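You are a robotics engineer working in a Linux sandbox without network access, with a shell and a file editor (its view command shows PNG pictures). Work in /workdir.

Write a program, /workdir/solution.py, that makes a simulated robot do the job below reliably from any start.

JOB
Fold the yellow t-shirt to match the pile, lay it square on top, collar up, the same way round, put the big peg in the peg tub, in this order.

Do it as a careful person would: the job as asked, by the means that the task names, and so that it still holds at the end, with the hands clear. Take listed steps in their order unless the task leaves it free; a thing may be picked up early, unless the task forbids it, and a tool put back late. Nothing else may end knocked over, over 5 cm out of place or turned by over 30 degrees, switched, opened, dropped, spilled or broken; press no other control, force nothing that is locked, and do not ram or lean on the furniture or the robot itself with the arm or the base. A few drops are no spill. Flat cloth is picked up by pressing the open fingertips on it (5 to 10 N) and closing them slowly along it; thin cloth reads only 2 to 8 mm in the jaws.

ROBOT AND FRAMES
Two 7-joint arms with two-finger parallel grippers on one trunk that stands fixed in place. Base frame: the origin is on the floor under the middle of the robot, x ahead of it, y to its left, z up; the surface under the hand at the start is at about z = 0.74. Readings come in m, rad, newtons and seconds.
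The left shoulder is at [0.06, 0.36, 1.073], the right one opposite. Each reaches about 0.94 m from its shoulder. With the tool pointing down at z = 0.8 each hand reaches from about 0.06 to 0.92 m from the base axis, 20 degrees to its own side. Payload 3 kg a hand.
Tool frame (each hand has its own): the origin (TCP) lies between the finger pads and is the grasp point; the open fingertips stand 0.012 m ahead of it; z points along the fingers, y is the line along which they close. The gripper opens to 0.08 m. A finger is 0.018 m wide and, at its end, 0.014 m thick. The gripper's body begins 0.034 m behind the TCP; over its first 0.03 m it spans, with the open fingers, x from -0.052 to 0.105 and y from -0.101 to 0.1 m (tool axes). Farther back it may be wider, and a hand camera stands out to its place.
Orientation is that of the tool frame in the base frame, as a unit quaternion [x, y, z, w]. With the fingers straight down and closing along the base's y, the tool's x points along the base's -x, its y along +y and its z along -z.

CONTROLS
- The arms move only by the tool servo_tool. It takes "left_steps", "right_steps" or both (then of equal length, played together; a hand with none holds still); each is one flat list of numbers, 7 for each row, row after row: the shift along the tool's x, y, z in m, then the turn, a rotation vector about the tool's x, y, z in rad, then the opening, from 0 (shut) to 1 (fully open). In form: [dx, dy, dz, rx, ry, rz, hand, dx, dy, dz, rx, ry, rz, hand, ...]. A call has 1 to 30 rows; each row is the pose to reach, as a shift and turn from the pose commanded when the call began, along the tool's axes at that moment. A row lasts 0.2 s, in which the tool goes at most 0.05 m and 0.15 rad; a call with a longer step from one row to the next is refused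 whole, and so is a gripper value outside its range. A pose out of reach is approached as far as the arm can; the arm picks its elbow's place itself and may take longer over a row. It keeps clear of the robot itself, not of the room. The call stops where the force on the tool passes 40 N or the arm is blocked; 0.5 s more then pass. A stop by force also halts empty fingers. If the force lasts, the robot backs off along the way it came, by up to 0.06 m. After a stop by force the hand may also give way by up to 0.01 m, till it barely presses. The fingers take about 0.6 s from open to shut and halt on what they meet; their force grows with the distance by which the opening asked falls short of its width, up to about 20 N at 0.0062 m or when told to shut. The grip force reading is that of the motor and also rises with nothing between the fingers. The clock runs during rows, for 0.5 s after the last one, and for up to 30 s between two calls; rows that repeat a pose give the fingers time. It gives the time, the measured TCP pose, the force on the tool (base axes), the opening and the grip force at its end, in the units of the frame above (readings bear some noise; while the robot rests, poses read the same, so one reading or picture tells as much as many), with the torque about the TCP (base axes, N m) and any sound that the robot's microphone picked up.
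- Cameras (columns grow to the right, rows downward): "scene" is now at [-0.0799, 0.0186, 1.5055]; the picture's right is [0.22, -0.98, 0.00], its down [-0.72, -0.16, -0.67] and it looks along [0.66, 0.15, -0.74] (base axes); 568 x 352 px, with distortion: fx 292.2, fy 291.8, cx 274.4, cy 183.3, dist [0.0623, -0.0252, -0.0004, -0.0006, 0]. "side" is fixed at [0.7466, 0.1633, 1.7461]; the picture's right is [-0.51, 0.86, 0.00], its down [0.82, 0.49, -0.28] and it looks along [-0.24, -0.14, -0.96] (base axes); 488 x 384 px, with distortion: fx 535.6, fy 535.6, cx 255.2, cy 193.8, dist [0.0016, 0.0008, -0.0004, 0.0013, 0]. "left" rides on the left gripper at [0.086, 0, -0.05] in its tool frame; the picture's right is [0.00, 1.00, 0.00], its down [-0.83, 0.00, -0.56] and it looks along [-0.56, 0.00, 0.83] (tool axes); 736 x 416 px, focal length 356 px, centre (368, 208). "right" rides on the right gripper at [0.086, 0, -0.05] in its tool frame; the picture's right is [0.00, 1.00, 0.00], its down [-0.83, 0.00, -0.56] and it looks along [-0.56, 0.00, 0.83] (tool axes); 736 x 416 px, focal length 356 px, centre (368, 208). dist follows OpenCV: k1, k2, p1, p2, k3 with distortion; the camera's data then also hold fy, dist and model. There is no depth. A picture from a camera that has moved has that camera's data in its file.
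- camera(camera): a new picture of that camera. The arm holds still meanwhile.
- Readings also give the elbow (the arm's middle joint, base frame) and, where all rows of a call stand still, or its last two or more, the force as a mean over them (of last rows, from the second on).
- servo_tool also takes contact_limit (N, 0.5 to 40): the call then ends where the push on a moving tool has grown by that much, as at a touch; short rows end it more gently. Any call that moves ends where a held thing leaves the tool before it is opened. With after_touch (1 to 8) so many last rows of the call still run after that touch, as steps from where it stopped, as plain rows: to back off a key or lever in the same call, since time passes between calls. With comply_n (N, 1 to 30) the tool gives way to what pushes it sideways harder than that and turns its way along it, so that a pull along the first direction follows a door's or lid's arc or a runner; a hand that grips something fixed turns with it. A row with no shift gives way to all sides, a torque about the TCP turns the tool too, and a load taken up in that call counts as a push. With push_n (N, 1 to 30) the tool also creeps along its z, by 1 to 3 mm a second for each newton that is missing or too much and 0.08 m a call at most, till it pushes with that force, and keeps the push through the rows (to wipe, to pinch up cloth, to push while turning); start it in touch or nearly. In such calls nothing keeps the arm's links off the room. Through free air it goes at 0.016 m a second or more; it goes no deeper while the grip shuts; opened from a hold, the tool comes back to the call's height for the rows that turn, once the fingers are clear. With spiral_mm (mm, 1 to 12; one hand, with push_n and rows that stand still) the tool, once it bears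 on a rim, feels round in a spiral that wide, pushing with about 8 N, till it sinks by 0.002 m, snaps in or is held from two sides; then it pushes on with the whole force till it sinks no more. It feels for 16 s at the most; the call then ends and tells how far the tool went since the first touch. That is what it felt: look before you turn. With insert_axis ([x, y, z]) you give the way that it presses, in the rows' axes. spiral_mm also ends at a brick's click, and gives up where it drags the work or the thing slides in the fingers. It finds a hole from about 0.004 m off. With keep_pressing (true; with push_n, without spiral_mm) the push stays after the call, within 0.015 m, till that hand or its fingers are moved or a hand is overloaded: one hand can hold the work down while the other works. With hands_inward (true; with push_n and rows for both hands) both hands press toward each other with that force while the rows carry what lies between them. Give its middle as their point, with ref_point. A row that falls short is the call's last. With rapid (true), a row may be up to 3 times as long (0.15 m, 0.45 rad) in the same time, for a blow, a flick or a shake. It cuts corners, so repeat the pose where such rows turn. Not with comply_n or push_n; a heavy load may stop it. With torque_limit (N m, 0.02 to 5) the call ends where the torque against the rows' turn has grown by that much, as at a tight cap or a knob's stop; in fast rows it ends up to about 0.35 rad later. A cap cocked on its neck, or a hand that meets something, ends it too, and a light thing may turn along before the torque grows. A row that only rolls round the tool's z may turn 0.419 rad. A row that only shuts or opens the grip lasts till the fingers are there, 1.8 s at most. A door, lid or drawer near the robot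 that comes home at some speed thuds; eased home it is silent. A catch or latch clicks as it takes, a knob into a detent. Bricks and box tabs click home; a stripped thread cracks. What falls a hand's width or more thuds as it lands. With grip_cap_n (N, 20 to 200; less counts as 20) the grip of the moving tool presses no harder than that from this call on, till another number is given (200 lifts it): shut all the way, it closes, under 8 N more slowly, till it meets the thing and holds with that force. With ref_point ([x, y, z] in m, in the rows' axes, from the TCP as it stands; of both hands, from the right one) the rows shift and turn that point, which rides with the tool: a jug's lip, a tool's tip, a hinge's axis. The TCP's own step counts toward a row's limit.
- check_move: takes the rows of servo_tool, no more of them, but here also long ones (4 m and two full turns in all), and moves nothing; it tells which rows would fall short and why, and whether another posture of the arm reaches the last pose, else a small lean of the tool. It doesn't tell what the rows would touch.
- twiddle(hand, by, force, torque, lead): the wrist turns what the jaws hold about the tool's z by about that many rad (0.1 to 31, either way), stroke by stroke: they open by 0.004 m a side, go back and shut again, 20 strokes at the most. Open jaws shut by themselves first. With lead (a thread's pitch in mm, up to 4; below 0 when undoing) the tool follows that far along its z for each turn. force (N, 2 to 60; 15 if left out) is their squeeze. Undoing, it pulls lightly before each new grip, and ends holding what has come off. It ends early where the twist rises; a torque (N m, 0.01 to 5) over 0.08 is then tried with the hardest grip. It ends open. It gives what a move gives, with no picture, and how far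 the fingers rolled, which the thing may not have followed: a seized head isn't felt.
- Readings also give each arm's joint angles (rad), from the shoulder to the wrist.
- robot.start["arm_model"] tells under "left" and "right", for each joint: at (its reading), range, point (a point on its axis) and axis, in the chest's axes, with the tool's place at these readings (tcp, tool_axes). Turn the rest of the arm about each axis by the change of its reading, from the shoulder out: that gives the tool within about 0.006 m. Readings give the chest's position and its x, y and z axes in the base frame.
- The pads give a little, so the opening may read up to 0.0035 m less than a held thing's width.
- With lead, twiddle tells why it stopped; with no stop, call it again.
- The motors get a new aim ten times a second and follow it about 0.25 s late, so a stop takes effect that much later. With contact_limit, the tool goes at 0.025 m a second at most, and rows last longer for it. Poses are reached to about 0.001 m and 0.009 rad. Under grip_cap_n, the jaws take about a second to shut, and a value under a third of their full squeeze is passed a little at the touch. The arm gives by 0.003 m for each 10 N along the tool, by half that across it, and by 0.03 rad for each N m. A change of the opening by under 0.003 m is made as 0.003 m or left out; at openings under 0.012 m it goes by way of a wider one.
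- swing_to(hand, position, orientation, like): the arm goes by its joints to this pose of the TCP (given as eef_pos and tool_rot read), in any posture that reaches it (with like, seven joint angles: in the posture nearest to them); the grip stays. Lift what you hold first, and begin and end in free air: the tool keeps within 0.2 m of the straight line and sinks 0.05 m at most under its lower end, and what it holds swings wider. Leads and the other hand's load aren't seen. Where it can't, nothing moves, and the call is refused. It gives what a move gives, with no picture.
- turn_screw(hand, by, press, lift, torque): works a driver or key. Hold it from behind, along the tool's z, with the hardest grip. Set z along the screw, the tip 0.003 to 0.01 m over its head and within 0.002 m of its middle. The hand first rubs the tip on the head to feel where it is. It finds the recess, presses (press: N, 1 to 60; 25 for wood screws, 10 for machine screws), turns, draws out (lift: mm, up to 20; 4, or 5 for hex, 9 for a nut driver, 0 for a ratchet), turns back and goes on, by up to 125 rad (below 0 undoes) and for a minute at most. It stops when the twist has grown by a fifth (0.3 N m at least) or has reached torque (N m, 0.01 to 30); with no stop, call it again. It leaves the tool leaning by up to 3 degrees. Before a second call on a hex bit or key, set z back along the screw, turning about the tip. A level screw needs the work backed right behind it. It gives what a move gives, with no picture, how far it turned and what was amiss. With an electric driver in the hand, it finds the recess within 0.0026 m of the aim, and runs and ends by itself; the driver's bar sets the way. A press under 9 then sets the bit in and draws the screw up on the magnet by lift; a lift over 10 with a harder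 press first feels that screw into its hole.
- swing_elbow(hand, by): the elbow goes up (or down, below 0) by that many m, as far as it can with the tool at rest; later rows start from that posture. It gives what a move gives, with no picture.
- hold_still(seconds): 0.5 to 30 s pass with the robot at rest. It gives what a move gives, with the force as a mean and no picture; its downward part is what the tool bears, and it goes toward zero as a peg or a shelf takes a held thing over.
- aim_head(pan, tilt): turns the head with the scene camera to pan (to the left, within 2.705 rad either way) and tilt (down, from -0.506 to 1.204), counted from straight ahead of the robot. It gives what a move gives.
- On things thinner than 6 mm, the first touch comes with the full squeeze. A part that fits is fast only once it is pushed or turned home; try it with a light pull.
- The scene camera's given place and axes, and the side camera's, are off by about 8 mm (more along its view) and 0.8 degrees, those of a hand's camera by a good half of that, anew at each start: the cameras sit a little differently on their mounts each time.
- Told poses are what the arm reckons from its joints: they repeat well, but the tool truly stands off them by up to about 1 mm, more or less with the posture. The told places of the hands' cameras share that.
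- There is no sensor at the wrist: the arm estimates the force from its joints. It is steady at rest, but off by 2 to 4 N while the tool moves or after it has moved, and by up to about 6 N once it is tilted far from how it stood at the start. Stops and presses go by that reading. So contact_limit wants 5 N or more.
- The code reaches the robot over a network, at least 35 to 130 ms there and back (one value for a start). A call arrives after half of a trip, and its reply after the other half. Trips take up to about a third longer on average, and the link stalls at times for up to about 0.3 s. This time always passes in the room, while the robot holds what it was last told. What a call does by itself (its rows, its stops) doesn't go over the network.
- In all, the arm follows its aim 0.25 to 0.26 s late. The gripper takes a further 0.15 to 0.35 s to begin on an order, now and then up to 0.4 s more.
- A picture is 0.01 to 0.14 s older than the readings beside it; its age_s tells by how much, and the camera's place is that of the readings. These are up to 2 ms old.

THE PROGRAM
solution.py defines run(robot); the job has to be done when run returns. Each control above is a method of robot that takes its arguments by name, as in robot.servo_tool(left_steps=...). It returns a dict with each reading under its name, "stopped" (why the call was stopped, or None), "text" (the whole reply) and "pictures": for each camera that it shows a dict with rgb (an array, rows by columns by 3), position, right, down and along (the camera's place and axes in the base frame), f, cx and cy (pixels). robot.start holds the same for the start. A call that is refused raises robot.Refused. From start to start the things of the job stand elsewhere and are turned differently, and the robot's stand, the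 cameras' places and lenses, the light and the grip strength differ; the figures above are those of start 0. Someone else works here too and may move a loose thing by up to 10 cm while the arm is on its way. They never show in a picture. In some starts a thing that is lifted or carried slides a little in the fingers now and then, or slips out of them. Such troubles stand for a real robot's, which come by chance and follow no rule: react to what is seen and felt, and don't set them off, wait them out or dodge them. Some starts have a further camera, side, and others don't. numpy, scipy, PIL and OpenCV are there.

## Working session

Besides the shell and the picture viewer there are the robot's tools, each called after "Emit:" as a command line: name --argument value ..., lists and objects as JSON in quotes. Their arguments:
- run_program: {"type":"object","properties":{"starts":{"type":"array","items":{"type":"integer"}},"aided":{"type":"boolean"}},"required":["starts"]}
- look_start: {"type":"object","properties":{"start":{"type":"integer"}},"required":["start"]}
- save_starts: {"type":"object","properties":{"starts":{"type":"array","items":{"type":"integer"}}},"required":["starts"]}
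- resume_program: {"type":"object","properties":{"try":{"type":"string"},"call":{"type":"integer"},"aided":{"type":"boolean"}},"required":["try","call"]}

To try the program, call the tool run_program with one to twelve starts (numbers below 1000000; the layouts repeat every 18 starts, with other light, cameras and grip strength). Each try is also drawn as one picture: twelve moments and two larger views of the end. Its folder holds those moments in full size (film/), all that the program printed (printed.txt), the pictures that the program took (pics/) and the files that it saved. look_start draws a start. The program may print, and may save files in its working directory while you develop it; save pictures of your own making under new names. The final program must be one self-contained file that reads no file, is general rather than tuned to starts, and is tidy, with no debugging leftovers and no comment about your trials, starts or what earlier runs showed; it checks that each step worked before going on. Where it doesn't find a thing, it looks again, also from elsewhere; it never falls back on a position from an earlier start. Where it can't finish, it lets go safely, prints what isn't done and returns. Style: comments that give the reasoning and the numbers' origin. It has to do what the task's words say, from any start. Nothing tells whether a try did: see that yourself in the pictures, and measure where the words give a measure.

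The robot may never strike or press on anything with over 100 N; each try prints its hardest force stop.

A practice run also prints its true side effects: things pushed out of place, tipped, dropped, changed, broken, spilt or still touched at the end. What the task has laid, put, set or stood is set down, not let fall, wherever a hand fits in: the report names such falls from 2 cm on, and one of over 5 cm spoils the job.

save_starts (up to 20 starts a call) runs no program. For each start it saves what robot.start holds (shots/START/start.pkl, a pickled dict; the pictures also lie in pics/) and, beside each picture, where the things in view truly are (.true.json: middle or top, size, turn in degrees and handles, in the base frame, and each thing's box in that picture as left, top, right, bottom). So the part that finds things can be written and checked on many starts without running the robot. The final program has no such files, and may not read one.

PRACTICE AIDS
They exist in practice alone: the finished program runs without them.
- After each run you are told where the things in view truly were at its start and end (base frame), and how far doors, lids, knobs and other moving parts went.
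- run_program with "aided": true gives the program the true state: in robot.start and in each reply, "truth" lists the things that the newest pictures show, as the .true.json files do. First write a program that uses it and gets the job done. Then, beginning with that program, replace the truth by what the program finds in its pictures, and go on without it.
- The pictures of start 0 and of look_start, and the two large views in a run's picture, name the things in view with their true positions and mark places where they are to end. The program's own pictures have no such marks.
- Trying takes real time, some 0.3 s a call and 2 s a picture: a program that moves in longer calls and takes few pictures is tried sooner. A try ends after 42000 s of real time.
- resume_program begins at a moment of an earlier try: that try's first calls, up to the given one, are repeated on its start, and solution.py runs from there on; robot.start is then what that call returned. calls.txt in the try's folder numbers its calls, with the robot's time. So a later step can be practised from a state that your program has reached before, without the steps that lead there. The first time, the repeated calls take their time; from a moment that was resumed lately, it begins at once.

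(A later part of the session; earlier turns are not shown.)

View /workdir/pics/a.jpg

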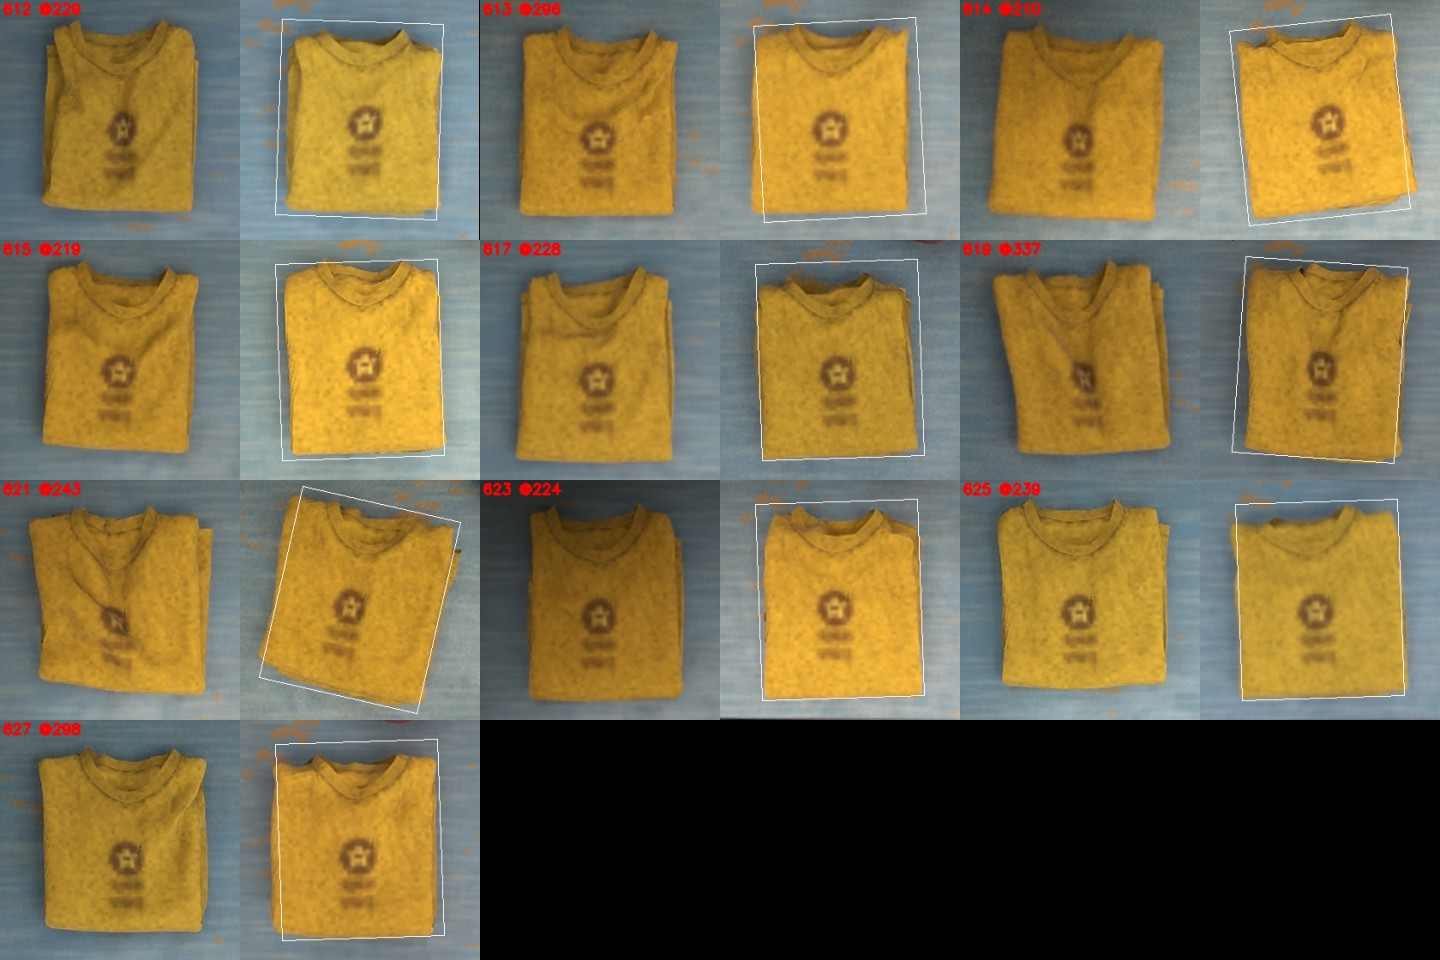

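```bash
cd /workdir; ls; cat build.sh; wc -l src/*.py; cat src/p1.py
```

```text
__pycache__
build.sh
dev
exp.json
pics
runs
shots
solution.py
src
src_v1
src_v2
src_v3
src_v4
start0
#!/bin/bash
# build.sh dev [extra.py] | final
cd /workdir/src
if [ "$1" = final ]; then cat p1.py p2.py p3.py | grep -v '#DEV' > ../solution.py
else cat p1.py p2.py p3.py dbg.py $2 > ../solution.py; fi
python3 -m py_compile ../solution.py && wc -l ../solution.py
   33 src/dbg.py
  354 src/p1.py
  220 src/p2.py
  783 src/p3.py
    6 src/x_cap.py
   15 src/x_first.py
    7 src/x_fold.py
   57 src/x_pack.py
   13 src/x_peg.py
   32 src/x_reach.py
   33 src/x_reach2.py
   26 src/x_reach3.py
   12 src/x_rej.py
   11 src/x_stack.py
   11 src/x_sweep.py
 1613 total
"""Fold the yellow t-shirt, lay it on the pile, then put the big peg in the tub.

The shirt is spread by its sleeves and then by its hem, till it lies face down with the
collar toward the robot. Both sides are folded in and the shoulders are carried over onto
the hem, which brings the chest to the top. The package is then pinched at its open end
and laid on the pile. If it is not neat, on the table or on the pile, it is folded anew.
Every step is planned on a fresh picture from above and checked on the next one.
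Lengths are in m and angles in rad, in the base frame.
"""
import re
from contextlib import suppress

import cv2
import numpy as np
from scipy.optimize import least_squares
from scipy.spatial.transform import Rotation

HANDS = ("left", "right")
SIDE, OTHER = {"left": 1, "right": -1}, {"left": "right", "right": "left"}
SHOULDER = {"left": np.array([0.06, 0.36]), "right": np.array([0.06, -0.36])}
AHEAD, LEFT = np.array([1.0, 0.0]), np.array([0.0, 1.0])
TABLE_Z = 0.74
FINGERTIP = 0.012       # the fingertips stand this far ahead of the TCP
WIDE = 0.08             # the gripper's full opening

# Sizes of the things, as measured in pictures from above.
BODY_WIDTH = 0.32       # the flat shirt, from side seam to side seam
SHIRT_LENGTH = 0.435    # from the hem to the tips of the collar
SLEEVE_SPAN = 0.45      # between pinches at the sleeves' ends: spread, but not stretched
TUB_RADIUS, TUB_RIM, TUB_FLOOR = 0.06, TABLE_Z + 0.05, TABLE_Z + 0.004
PEG_LENGTH, PEG_HEIGHT = 0.072, 0.016
SHIRT_THICKNESS = 0.055     # freshly folded, before it settles


class Setback(Exception):
    """A step did not work. The caller lets go, looks again and tries anew."""


def unit(v):
    return np.asarray(v, float) / np.linalg.norm(v)


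def heading(angle):
    return np.array([np.cos(angle), np.sin(angle)])


def bearing(v):
    return float(np.arctan2(v[1], v[0]))


def across(v):
    """The direction a quarter turn to the left of v."""
    return np.array([-v[1], v[0]])


def at(xy, z):
    return np.array([xy[0], xy[1], z], float)


# ---------------------------------------------------------------- pictures as maps

# Pictures are redrawn as maps of a level plane, 2 mm a cell, with x up and y to the left.
MAP_CORNER, CELL, MAP_SHAPE = np.array([1.15, 0.95]), 0.002, (500, 850)


def cell_to_xy(column_row):
    return MAP_CORNER - np.asarray(column_row, float)[..., ::-1] * CELL


GRID = cell_to_xy(np.dstack(np.meshgrid(np.arange(MAP_SHAPE[1]), np.arange(MAP_SHAPE[0]))))


def to_pixel(camera, xy, z):
    d = np.concatenate([xy, np.full(xy.shape[:-1] + (1,), z)], -1) - camera["position"]
    depth = np.maximum(d @ camera["along"], 1e-3)
    return np.stack([camera["cx"] + camera["f"] * (d @ camera["right"]) / depth,
                     camera["cy"] + camera["f"] * (d @ camera["down"]) / depth], -1)


def to_plane(camera, pixel, z):
    ray = ((pixel[..., :1] - camera["cx"]) / camera["f"] * camera["right"]
           + (pixel[..., 1:] - camera["cy"]) / camera["f"] * camera["down"] + camera["along"])
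    return (camera["position"] + ray * (z - camera["position"][2]) / ray[..., 2:])[..., :2]


def as_map(camera, z):
    """The picture as a map, true for what lies at height z. Unseen cells read 1."""
    pixel = to_pixel(camera, GRID, z).astype(np.float32)
    return cv2.remap(camera["rgb"].astype(np.float32), pixel[..., 0], pixel[..., 1], cv2.INTER_LINEAR) + 1


def channels(image, blur=0.8):
    return cv2.split(cv2.GaussianBlur(image, (0, 0), blur))


# Colours are told by the ratios of their channels, which neither shade nor exposure changes.
def is_yellow(image):
    r, g, b = channels(image)       # blue/green is 0.3 on the shirts and 1.2 on the table
    return (b < 0.58 * g) & (g > 0.56 * r) & (g < 0.97 * r) & (r > 35)


def is_green(image):
    r, g, b = channels(image, 0.6)
    return (g > 1.3 * r) & (g > 1.1 * b) & (g > 30)


def is_red(image):
    r, g, b = channels(image)
    return (g < 0.55 * r) & (b < 0.6 * r) & (b > 0.55 * g) & (r > 35)


def is_table(image):
    r, g, b = channels(image, 2)
    return (b > 0.88 * r) & (r + g + b > 100)


def disc(radius):
    n = 2 * int(round(radius / CELL)) + 1
    return cv2.getStructuringElement(cv2.MORPH_ELLIPSE, (n, n))


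def morph(mask, how, radius):
    return cv2.morphologyEx(mask.astype(np.uint8), how, disc(radius)) > 0


def area(mask):
    return np.count_nonzero(mask) * CELL ** 2


def patches(mask, least):
    """The connected parts of a mask with their holes filled, the largest first."""
    contours = cv2.findContours(mask.astype(np.uint8), cv2.RETR_EXTERNAL, cv2.CHAIN_APPROX_NONE)[0]
    large = [c for c in contours if cv2.contourArea(c) * CELL ** 2 > least]
    return [cv2.drawContours(np.zeros(MAP_SHAPE, np.uint8), [c], 0, 1, -1) > 0
            for c in sorted(large, key=cv2.contourArea, reverse=True)]


def outline(mask):
    contours = cv2.findContours(mask.astype(np.uint8), cv2.RETR_EXTERNAL, cv2.CHAIN_APPROX_NONE)[0]
    return cell_to_xy(max(contours, key=len)[:, 0])


# ---------------------------------------------------------------- the hand cameras' mounts

def remounted(camera, error):
    """The camera, shifted by error[:3] and turned by error[3:] in its own axes."""
    axes = np.array([camera["right"], camera["down"], camera["along"]], float)
    right, down, along = Rotation.from_rotvec(error[3:]).as_matrix().T @ axes
    return dict(camera, position=np.asarray(camera["position"]) + error[:3] @ axes,
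                right=right, down=down, along=along)


def table_grain(camera):
    """The fine pattern of the bare table, and where the table is bare."""
    image = as_map(camera, TABLE_Z)
    light = np.log(image[..., 0] + 0.5 * image[..., 1] + 4)
    grain = cv2.GaussianBlur(light, (0, 0), 0.9) - cv2.GaussianBlur(light, (0, 0), 4)
    bare = morph(is_table(image), cv2.MORPH_CLOSE, 0.012) & (np.abs(grain) < 0.28)
    bare = morph(bare, cv2.MORPH_ERODE, 0.012)
    return grain * bare, bare


def match_grain(first, second, half=20, search=14):
    """Rows of: a place in the first map, the same in the second, how sharply x and y are fixed."""
    found, reach = [], half + search
    for row in range(reach, MAP_SHAPE[0] - reach, half):
        for column in range(reach, MAP_SHAPE[1] - reach, half):
            tile = np.s_[row - half:row + half + 1, column - half:column + half + 1]
            if min(first[1][tile].mean(), second[1][tile].mean()) < 0.9:
                continue
            around = second[0][row - reach:row + reach + 1, column - reach:column + reach + 1]
            fit = cv2.matchTemplate(around, first[0][tile], cv2.TM_CCOEFF_NORMED)
            i, j = np.unravel_index(fit.argmax(), fit.shape)
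            if fit[i, j] < 0.6 or min(i, j) < 1 or max(i, j) >= 2 * search:
                continue
            before, after = np.array([fit[i, j - 1], fit[i - 1, j]]), np.array([fit[i, j + 1], fit[i + 1, j]])
            sharp = 2 * fit[i, j] - before - after + 1e-6
            shift = (after - before) / (2 * sharp) + [j - search, i - search]
            found.append(np.r_[cell_to_xy([column, row]), cell_to_xy(shift + [column, row]), np.sqrt(sharp[::-1])])
    return np.array(found).reshape(-1, 6)


def mount_error(cameras):
    """How a hand's camera sits on its mount: the error that makes its views of the table agree.

    Left alone it misplaces things by up to 1 cm, too much for pinching a cloth's edge.
    """
    grains, pairs = [table_grain(c) for c in cameras], []
    for i in range(len(cameras)):
        for j in range(i):
            m = match_grain(grains[i], grains[j])
            pairs.append((i, j, to_pixel(cameras[i], m[:, :2], TABLE_Z),
                          to_pixel(cameras[j], m[:, 2:4], TABLE_Z), m[:, 4:]))

    def misfit(error):
        seen = [remounted(c, error) for c in cameras]
        gaps = [((to_plane(seen[i], a, TABLE_Z) - to_plane(seen[j], b, TABLE_Z)) * weight / 0.0004).ravel()
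                for i, j, a, b, weight in pairs]
        # The stated errors of the mount (5 mm, 0.008 rad) hold the answer where matches are few.
        return np.concatenate(gaps + [error[:3] / 0.005, error[3:] / 0.008])

    return least_squares(misfit, np.zeros(6), loss="soft_l1", x_scale=0.005).x


# ---------------------------------------------------------------- shapes

class Frame:
    """Axes on the table: u along a thing, v to the left of that."""

    def __init__(self, origin, along):
        self.origin, self.along = np.asarray(origin, float), unit(along)
        self.left = across(self.along)

    def local(self, xy):
        return (xy - self.origin) @ self.along, (xy - self.origin) @ self.left

    def place(self, u, v):
        return self.origin + u * self.along + v * self.left


def fit_box(mask):
    """The tightest rectangle round a mask: its frame (along its longer side, pointing ahead), length, width."""
    centre, size, degrees = cv2.minAreaRect(outline(mask).astype(np.float32))
    along = heading(np.radians(degrees) + (0 if size[0] >= size[1] else np.pi / 2))
    return Frame(centre, along if along[0] >= 0 else -along), max(size), min(size)


def fit_square(mask, along):
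    """The same for a shape that is nearly square: its frame points roughly `along`."""
    frame, length, width = fit_box(mask)
    if abs(frame.along @ along) < 0.7:
        frame, length, width = Frame(frame.origin, frame.left), width, length
    return Frame(frame.origin, frame.along * np.sign(frame.along @ along)), length, width


def find_print(image, cloth):
    """The chest print within a cloth: darker than the cloth round it and, unlike shade, less yellow."""
    r, g, b = channels(image)
    inside = morph(cloth, cv2.MORPH_ERODE, 0.012)
    if not inside.any():
        return inside
    around = cv2.morphologyEx(g, cv2.MORPH_CLOSE, disc(0.016))
    dark = inside & (g < 0.72 * around) & (b / g > 1.2 * np.median((b / g)[inside]) + 0.03)
    return morph(dark, cv2.MORPH_OPEN, 0.002)


def print_middle(image, cloth):
    """The middle of the print's emblem, which is its largest patch, or None."""
    printed = find_print(image, cloth)
    if area(printed) < 0.0002:
        return None
    return GRID[patches(morph(printed, cv2.MORPH_CLOSE, 0.004), 0)[0]].mean(0)


def find_hem(mask):
    """The hem, if the cloth ends somewhere in a square U as wide as the body.

    Gives a frame in the middle of the hem that points away from the collar, and the width.
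    """
    edge, best = outline(mask), (0.0045, None)      # a hem's outline keeps within 3 mm of the U
    for angle in np.radians(np.arange(360)):
        u, v = edge @ heading(angle), edge @ across(heading(angle))
        end = np.percentile(u, 96)
        lower = u > end - 0.18
        flanks = v[lower & (u < end - 0.03)]
        if len(flanks) < 40:
            continue
        right, left = np.percentile(flanks, [25, 75])
        miss = np.minimum(np.abs(u - end), np.minimum(np.abs(v - right), np.abs(v - left)))
        score = np.minimum(miss[lower], 0.03).mean()
        if 0.85 < (left - right) / BODY_WIDTH < 1.1 and score < best[0]:
            middle = end * heading(angle) + (left + right) / 2 * across(heading(angle))
            best = (score, (Frame(middle, heading(angle)), left - right))
    note("hem score %.4f" % best[0]) #DEV
    return best[1]


def side_edge(mask, frame, u, side):
    """The v of the cloth's left (side 1) or right (side -1) edge at u; 0 where there is no cloth."""
    us, vs = frame.local(GRID[mask])
    near = np.abs(us - u) < 0.006
    return side * (side * vs[near]).max() if near.any() else 0.0


def folded_edge(mask, frame, side):
    """A frame along one side of the shirt with its origin level with the hem, if that side is straight."""
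    us = np.linspace(-0.03, -0.38, 15)
    vs = np.array([side_edge(mask, frame, u, side) for u in us])
    slope, offset = np.polyfit(us, vs, 1)
    if np.abs(vs - slope * us - offset).max() > 0.015:
        return None
    edge = Frame(frame.place(0, offset), frame.along + slope * frame.left)
    return Frame(edge.place(np.percentile(edge.local(outline(mask))[0], 95), 0), edge.along)


def end_edge(mask, frame, v, end=-1):
    """The u of the cloth's near (end -1) or far (end 1) edge at v; nan where there is no cloth."""
    us, vs = frame.local(GRID[mask])
    near = np.abs(vs - v) < 0.002
    return end * (end * us[near]).max() if near.any() else np.nan


def find_collar(mask, frame):
    """The u of the collar's tips, the v of its middle, and how far its outline is from a flat one's."""
    vs = np.arange(-0.13, 0.13, 0.003)
    seen = np.array([end_edge(mask, frame, v) for v in vs])
    fits = []
    for middle in np.arange(-0.045, 0.045, 0.002):
        d = np.abs(vs - middle)
        # Tips 0.055 m from the middle, the nape 0.018 m deep, the shoulders sloping by 1 in 2.
        shape = np.where(d < 0.055, 0.018 * (1 - (d / 0.055) ** 2), 0.5 * (d - 0.055))
        gap = (seen - shape)[(d < 0.075) & np.isfinite(seen)]
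        if len(gap) > 35:
            fits.append((np.abs(gap - np.median(gap)).mean(), np.median(gap), middle))
    misfit, tips, middle = min(fits, default=(np.inf, 0.0, 0.0))
    return tips, middle, misfit


def farthest_corner(mask, toward=np.zeros(2), outward=1.0):
    """The corner that scores most by its distance from the middle and along `toward`; and the way in from it."""
    edge, cloth = outline(mask), GRID[mask]
    off = edge - cloth.mean(0)
    tip = edge[np.argmax(outward * np.linalg.norm(off, axis=1) + off @ toward)]
    return tip, unit(cloth[np.linalg.norm(cloth - tip, axis=1) < 0.06].mean(0) - tip)


def spot_within(mask, wish, depth):
    """The place nearest to `wish` that is at least `depth` inside the cloth."""
    inner = GRID[morph(mask, cv2.MORPH_ERODE, depth)]
    if not len(inner):
        raise Setback("too little of the cloth is in sight")
    return inner[np.argmin(np.linalg.norm(inner - wish, axis=1))]


def find_peg(camera, within):
    """The frame of the largest green bar in that part of the map, or None."""
    green = is_green(as_map(camera, TABLE_Z + 0.7 * PEG_HEIGHT)) & within
    for patch in patches(morph(green, cv2.MORPH_CLOSE, 0.006), 0.0003):
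        frame, length, width = fit_box(patch)
        if 0.7 < length / PEG_LENGTH < 1.35 and width < 0.6 * length:
            return frame
    return None


def find_tub(camera, within):
    """The middle of the red tub's rim, or None."""
    red = is_red(as_map(camera, TUB_RIM)) & within
    for patch in patches(morph(red, cv2.MORPH_CLOSE, 0.006), 0.004):
        edge, start = outline(patch), GRID[patch].mean(0)
        # On the camera's side the outline is the tub's foot; a robust fit keeps to the rim.
        fit = least_squares(lambda c: np.linalg.norm(edge - c, axis=1) - TUB_RADIUS, start, loss="cauchy", f_scale=0.002)
        if np.mean(np.abs(fit.fun) < 0.004) > 0.4:
            return fit.x
    return None
```

```bash
cd /workdir; cat src/p2.py
```

```text
# ---------------------------------------------------------------- the arms

WRIST_RANGE = 2.2       # to either side; 0.7 rad more are left for turning on the way


def tool(yaw, lean=(0.0, 0.0)):
    """Fingers down and the camera looking along yaw; lean swings the fingers that way, by its length."""
    return (Rotation.from_rotvec([lean[1], -lean[0], 0.0]) * Rotation.from_euler("z", yaw)
            * Rotation.from_quat([0, 1, 0, 0]))


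def tool_at(hand, place, yaw, level=False, lean=(0.0, 0.0)):
    """The tool at a place (xy on the table, or xyz), with that lean and as little more as its reach asks for.

    Upright, a hand reaches 0.79 m from its shoulder's axis at z = 0.86 and less above and below
    (0.72 m of arm swing round the shoulder); low down it needs 0.32 m at least. A lean of 1 rad
    adds 0.17 m to either. With `level` it leans only round the line on which the fingers close.
    """
    out, z = np.asarray(place[:2]) - SHOULDER[hand], place[2] if len(place) > 2 else TABLE_Z
    way, lean = unit(out), np.asarray(lean, float)
    radius, reach = np.linalg.norm(out) - 0.17 * lean @ way, 0.072 + np.sqrt(0.72 ** 2 - (z - 0.86) ** 2)
    more = (max(radius - reach, 0) + (min(radius - 0.32, 0) if z < 1.0 else 0)) / 0.17
    if level and abs(way @ heading(yaw)) > 0.6:
        more, way = more / (way @ heading(yaw)), heading(yaw)
    lean = lean + more * way
    # Past 0.3 rad the gripper's body would come down on the table, past 0.25 rad its camera.
    limit = min((0.25 if lean @ heading(yaw) > 0.2 else 0.33) + 3 * max(z - 0.76, 0), 0.9)
    return tool(yaw, lean * min(1, limit / (np.linalg.norm(lean) + 1e-9)))


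def yaw_of(rotation):
    return bearing(-rotation.apply([1, 0, 0]))


def resting_yaw(hand, xy):
    """The yaw at which the wrist is in the middle of its range."""
    return bearing(xy[:2] - SHOULDER[hand]) - SIDE[hand] * np.pi / 4


def wrist_turn(hand, xy, yaw):
    return (yaw - resting_yaw(hand, xy) + np.pi) % (2 * np.pi) - np.pi


def easy_yaw(hand, xy, yaw):
    """This yaw or its opposite, whichever leaves the wrist clear of its limits."""
    return yaw if abs(wrist_turn(hand, xy, yaw)) < WRIST_RANGE else yaw + np.pi


def hand_hull(opening):
    """Points on the underside of the gripper's body and on its fingers, in the tool's axes."""
    body = [(x, y, -0.034) for x in np.linspace(-0.052, 0.105, 9) for y in np.linspace(-0.101, 0.101, 11)]
    fingers = [(x, side * (opening / 2 + thick), z) for x in (-0.009, 0.009) for side in (-1, 1)
               for thick, z in ((0, FINGERTIP), (0.014, FINGERTIP), (0.022, -0.012), (0.03, -0.03))]
    return np.array(body), np.array(fingers)


class Arms:
    """Moves in the base frame. A way is a list of (position, rotation, opening); None keeps the last."""

    def __init__(self, robot):
        self.robot, self.now = robot, robot.start
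        self.model = robot.start["arm_model"]
        self.opening = {h: min(robot.start[h + "_opening"], WIDE) for h in HANDS}
        self.mount = {h: np.zeros(6) for h in HANDS}
        self.pressing = {}      # rows count from the pose asked, which a pressing hand stands short of

    def pose(self, hand):
        return np.array(self.now[hand + "_eef_pos"]), Rotation.from_quat(self.now[hand + "_tool_rot"])

    def gap(self, hand):
        return self.now[hand + "_opening"]

    def holds(self, hand):
        """Shut jaws read 0 when empty and 2 mm or more on cloth."""
        return self.opening[hand] == 0 and self.gap(hand) > 0.0008

    def picture(self, hand):
        reply = self.robot.camera(camera=hand)
        tell_truth(reply) #DEV
        return remounted(reply["pictures"][hand], self.mount[hand])

    def posture(self, hand, position, rotation):
        """Joint angles that reach a pose with the elbow straight up, and by how much they miss it."""
        model = self.model[hand]
        chest, limits, axes = np.array(self.now["chest position"]), np.array(model["range"]), np.array(model["axis"])

        def misfit(angles):
            turn, shift = np.eye(3), chest.copy()
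            steps = Rotation.from_rotvec(axes * (angles - model["at"])[:, None]).as_matrix()
            for point, step in zip(np.array(model["point"]), steps):
                shift, turn = shift + turn @ (point - step @ point), turn @ step
            twist = Rotation.from_matrix(model["tool_axes"] @ turn.T @ rotation.as_matrix()).as_rotvec()
            return np.r_[turn @ model["tcp"] + shift - position, 0.3 * twist, 0.003 * angles[2]]

        low, high = limits[:, 0] + 0.05, limits[:, 1] - 0.05
        base = bearing(position[:2] - SHOULDER[hand]) * axes[0][2]
        fits = [least_squares(misfit, np.clip([base, 0.3, 0, 2, 0, 0.8, wrist], low + 0.01, high - 0.01),
                              bounds=(low, high), max_nfev=60) for wrist in (-2.3, 0.7)]
        best = min(fits, key=lambda fit: fit.cost)
        return best.x, np.linalg.norm(best.fun[:6])

    def rows(self, ways, step):
        """Cuts ways of equal length into rows that the hands play together."""
        last = {h: (*self.pose(h), self.opening[h]) for h in ways}
        rows = {h: [] for h in ways}
        for goals in zip(*ways.values()):
            legs, count = {}, 1
            for hand, goal in zip(ways, goals):
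                goal = [old if new is None else new for old, new in zip(last[hand], (*goal, None, None))]
                goal[0] = np.asarray(goal[0], float)
                shift, turn = goal[0] - last[hand][0], (last[hand][1].inv() * goal[1]).as_rotvec()
                count = max(count, int(np.ceil(max(np.linalg.norm(shift) / step, np.linalg.norm(turn) / 0.13))))
                legs[hand], last[hand] = (last[hand], shift, turn, goal[2]), goal
            for hand, ((position, rotation, _), shift, turn, opening) in legs.items():
                rows[hand] += [(position + t * shift, rotation * Rotation.from_rotvec(t * turn), opening)
                               for t in np.arange(1, count + 1) / count]
        return rows

    def encode(self, rows):
        steps = {}
        for hand, poses in rows.items():
            origin, rotation = self.pressing.get(hand) or self.pose(hand)
            back = rotation.inv()
            steps[hand + "_steps"] = [float(x) for p, r, opening in poses
                                      for x in (*back.apply(p - origin), *(back * r).as_rotvec(), opening / WIDE)]
        return steps

    def can_move(self, ways):
        """Whether the robot finds these ways in reach and its arms clear of each other."""
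        return "short" not in self.robot.check_move(**self.encode(self.rows(ways, 0.1)))["text"]

    def move(self, ways, step=0.045, press=False, shortfalls=8, **options):
        """Plays the ways; a row lasts 0.2 s. With contact_limit, tells whether a touch ended them."""
        rows = self.rows(ways, step)
        done, count = 0, len(next(iter(rows.values())))
        while done < count:
            part = {h: r[done:done + 30] for h, r in rows.items()}
            try:
                self.now = self.robot.servo_tool(**self.encode(part), **options)
            except self.robot.Refused as why:
                raise Setback(f"a move was refused: {why}")
            tell_state(self) #DEV
            # A row that falls short ends the call. If it is by little, the rest is still played.
            short = re.search(r"as far as the arm can: row (\d+)", self.now["text"])
            played = int(short.group(1)) if short else min(30, count - done)
            done += played
            last = {h: poses[played - 1] for h, poses in part.items()}
            for hand, (position, rotation, opening) in last.items():
                self.opening[hand] = opening
                self.pressing[hand] = (position, rotation) if press and not (short or self.now["stopped"]) else None
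            if self.now["stopped"]:
                if "contact_limit" in options and "left the tool" not in self.now["stopped"]:
                    return True
                raise Setback(f"a move was stopped: {self.now['stopped']}")
            for hand, (position, rotation, _) in last.items():
                if (np.linalg.norm(self.pose(hand)[0] - position) > 0.03
                        or (self.pose(hand)[1].inv() * rotation).magnitude() > 0.25):
                    raise Setback(f"the {hand} hand fell short of its goal")
            if short and done < count:
                if not shortfalls:
                    raise Setback("the way leads out of reach")
                return self.move({h: r[done:] for h, r in rows.items()}, step + 1e-4, press, shortfalls - 1, **options)
        return False

    def carry(self, ways, step=0.045):
        """A move with something in each of these hands, which must still be there after it."""
        self.move(ways, step)
        if not all(self.holds(hand) for hand in ways):
            raise Setback("it slipped out of the fingers")

    def work_jaws(self, openings, count=4, heights=None, **options):
        """Opens or shuts the jaws on the spot, the hands first pressing down to `heights` if those are given.

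        A row that only works the jaws lasts till they arrive, and on cloth they never do;
        a roll to and fro of under a degree keeps the rows at their 0.2 s.
        """
        ways = {}
        for hand, opening in openings.items():
            position, rotation = self.pressing.get(hand) or self.pose(hand)
            # Pressing takes three rows, which makes it 0.012 m a second: a fingertip may meet the bare table.
            down = np.linspace(position, at(position, heights[hand]), 4) if heights else [position]
            ways[hand] = [(place, rotation) for place in down[1:]]
            ways[hand] += [(down[-1], rotation * Rotation.from_rotvec([0, 0, 0.012 * (i % 2)]), opening)
                           for i in range(bool(heights), count + 1)]
        self.move(ways, press=True, **options)

    def swing(self, hand, position, rotation):
        """Takes an empty hand through free air, ending elbow up: left to itself the elbow drifts inward."""
        position = np.asarray(position, float)
        like = self.posture(hand, position, rotation)[0]
        try:
            self.now = self.robot.swing_to(hand=hand, position=position.tolist(), like=like.tolist(),
                                           orientation=rotation.as_quat().tolist())
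            self.pressing[hand] = None
            tell_state(self, "swing") #DEV
        except self.robot.Refused:
            note("swing refused") #DEV
            pass        # the straight move below takes its place
        else:
            if self.now["stopped"]:
                raise Setback(f"a swing was stopped: {self.now['stopped']}")
        if np.linalg.norm(self.pose(hand)[0] - position) > 0.01:
            self.move({hand: [(position, rotation)]})

    def rise(self, height=0.90, opening=None):
        """Lifts every hand that is lower straight up: a swing may sag 0.05 m, and the pile reaches 0.83 m."""
        left, right = self.pose("left")[0], self.pose("right")[0]
        if right[1] > left[1] - 0.08 and right[0] < left[0] - 0.15 and right[2] < 0.86:
            # The right hand is under the left forearm: that goes up first, and the right leaves sideways.
            self.move({"left": [(at(left, max(left[2], 0.95)),), (None,)],
                       "right": [(at(right, max(right[2], 0.80)),), ((0.42, -0.06, 0.88), tool(0))]})
        ways = {}
        for hand in HANDS:
            position, rotation = self.pose(hand)
            if position[2] < height - 0.005:
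                ways[hand] = [(at(position, height), None, opening)]
        if ways:
            self.move(ways)
```

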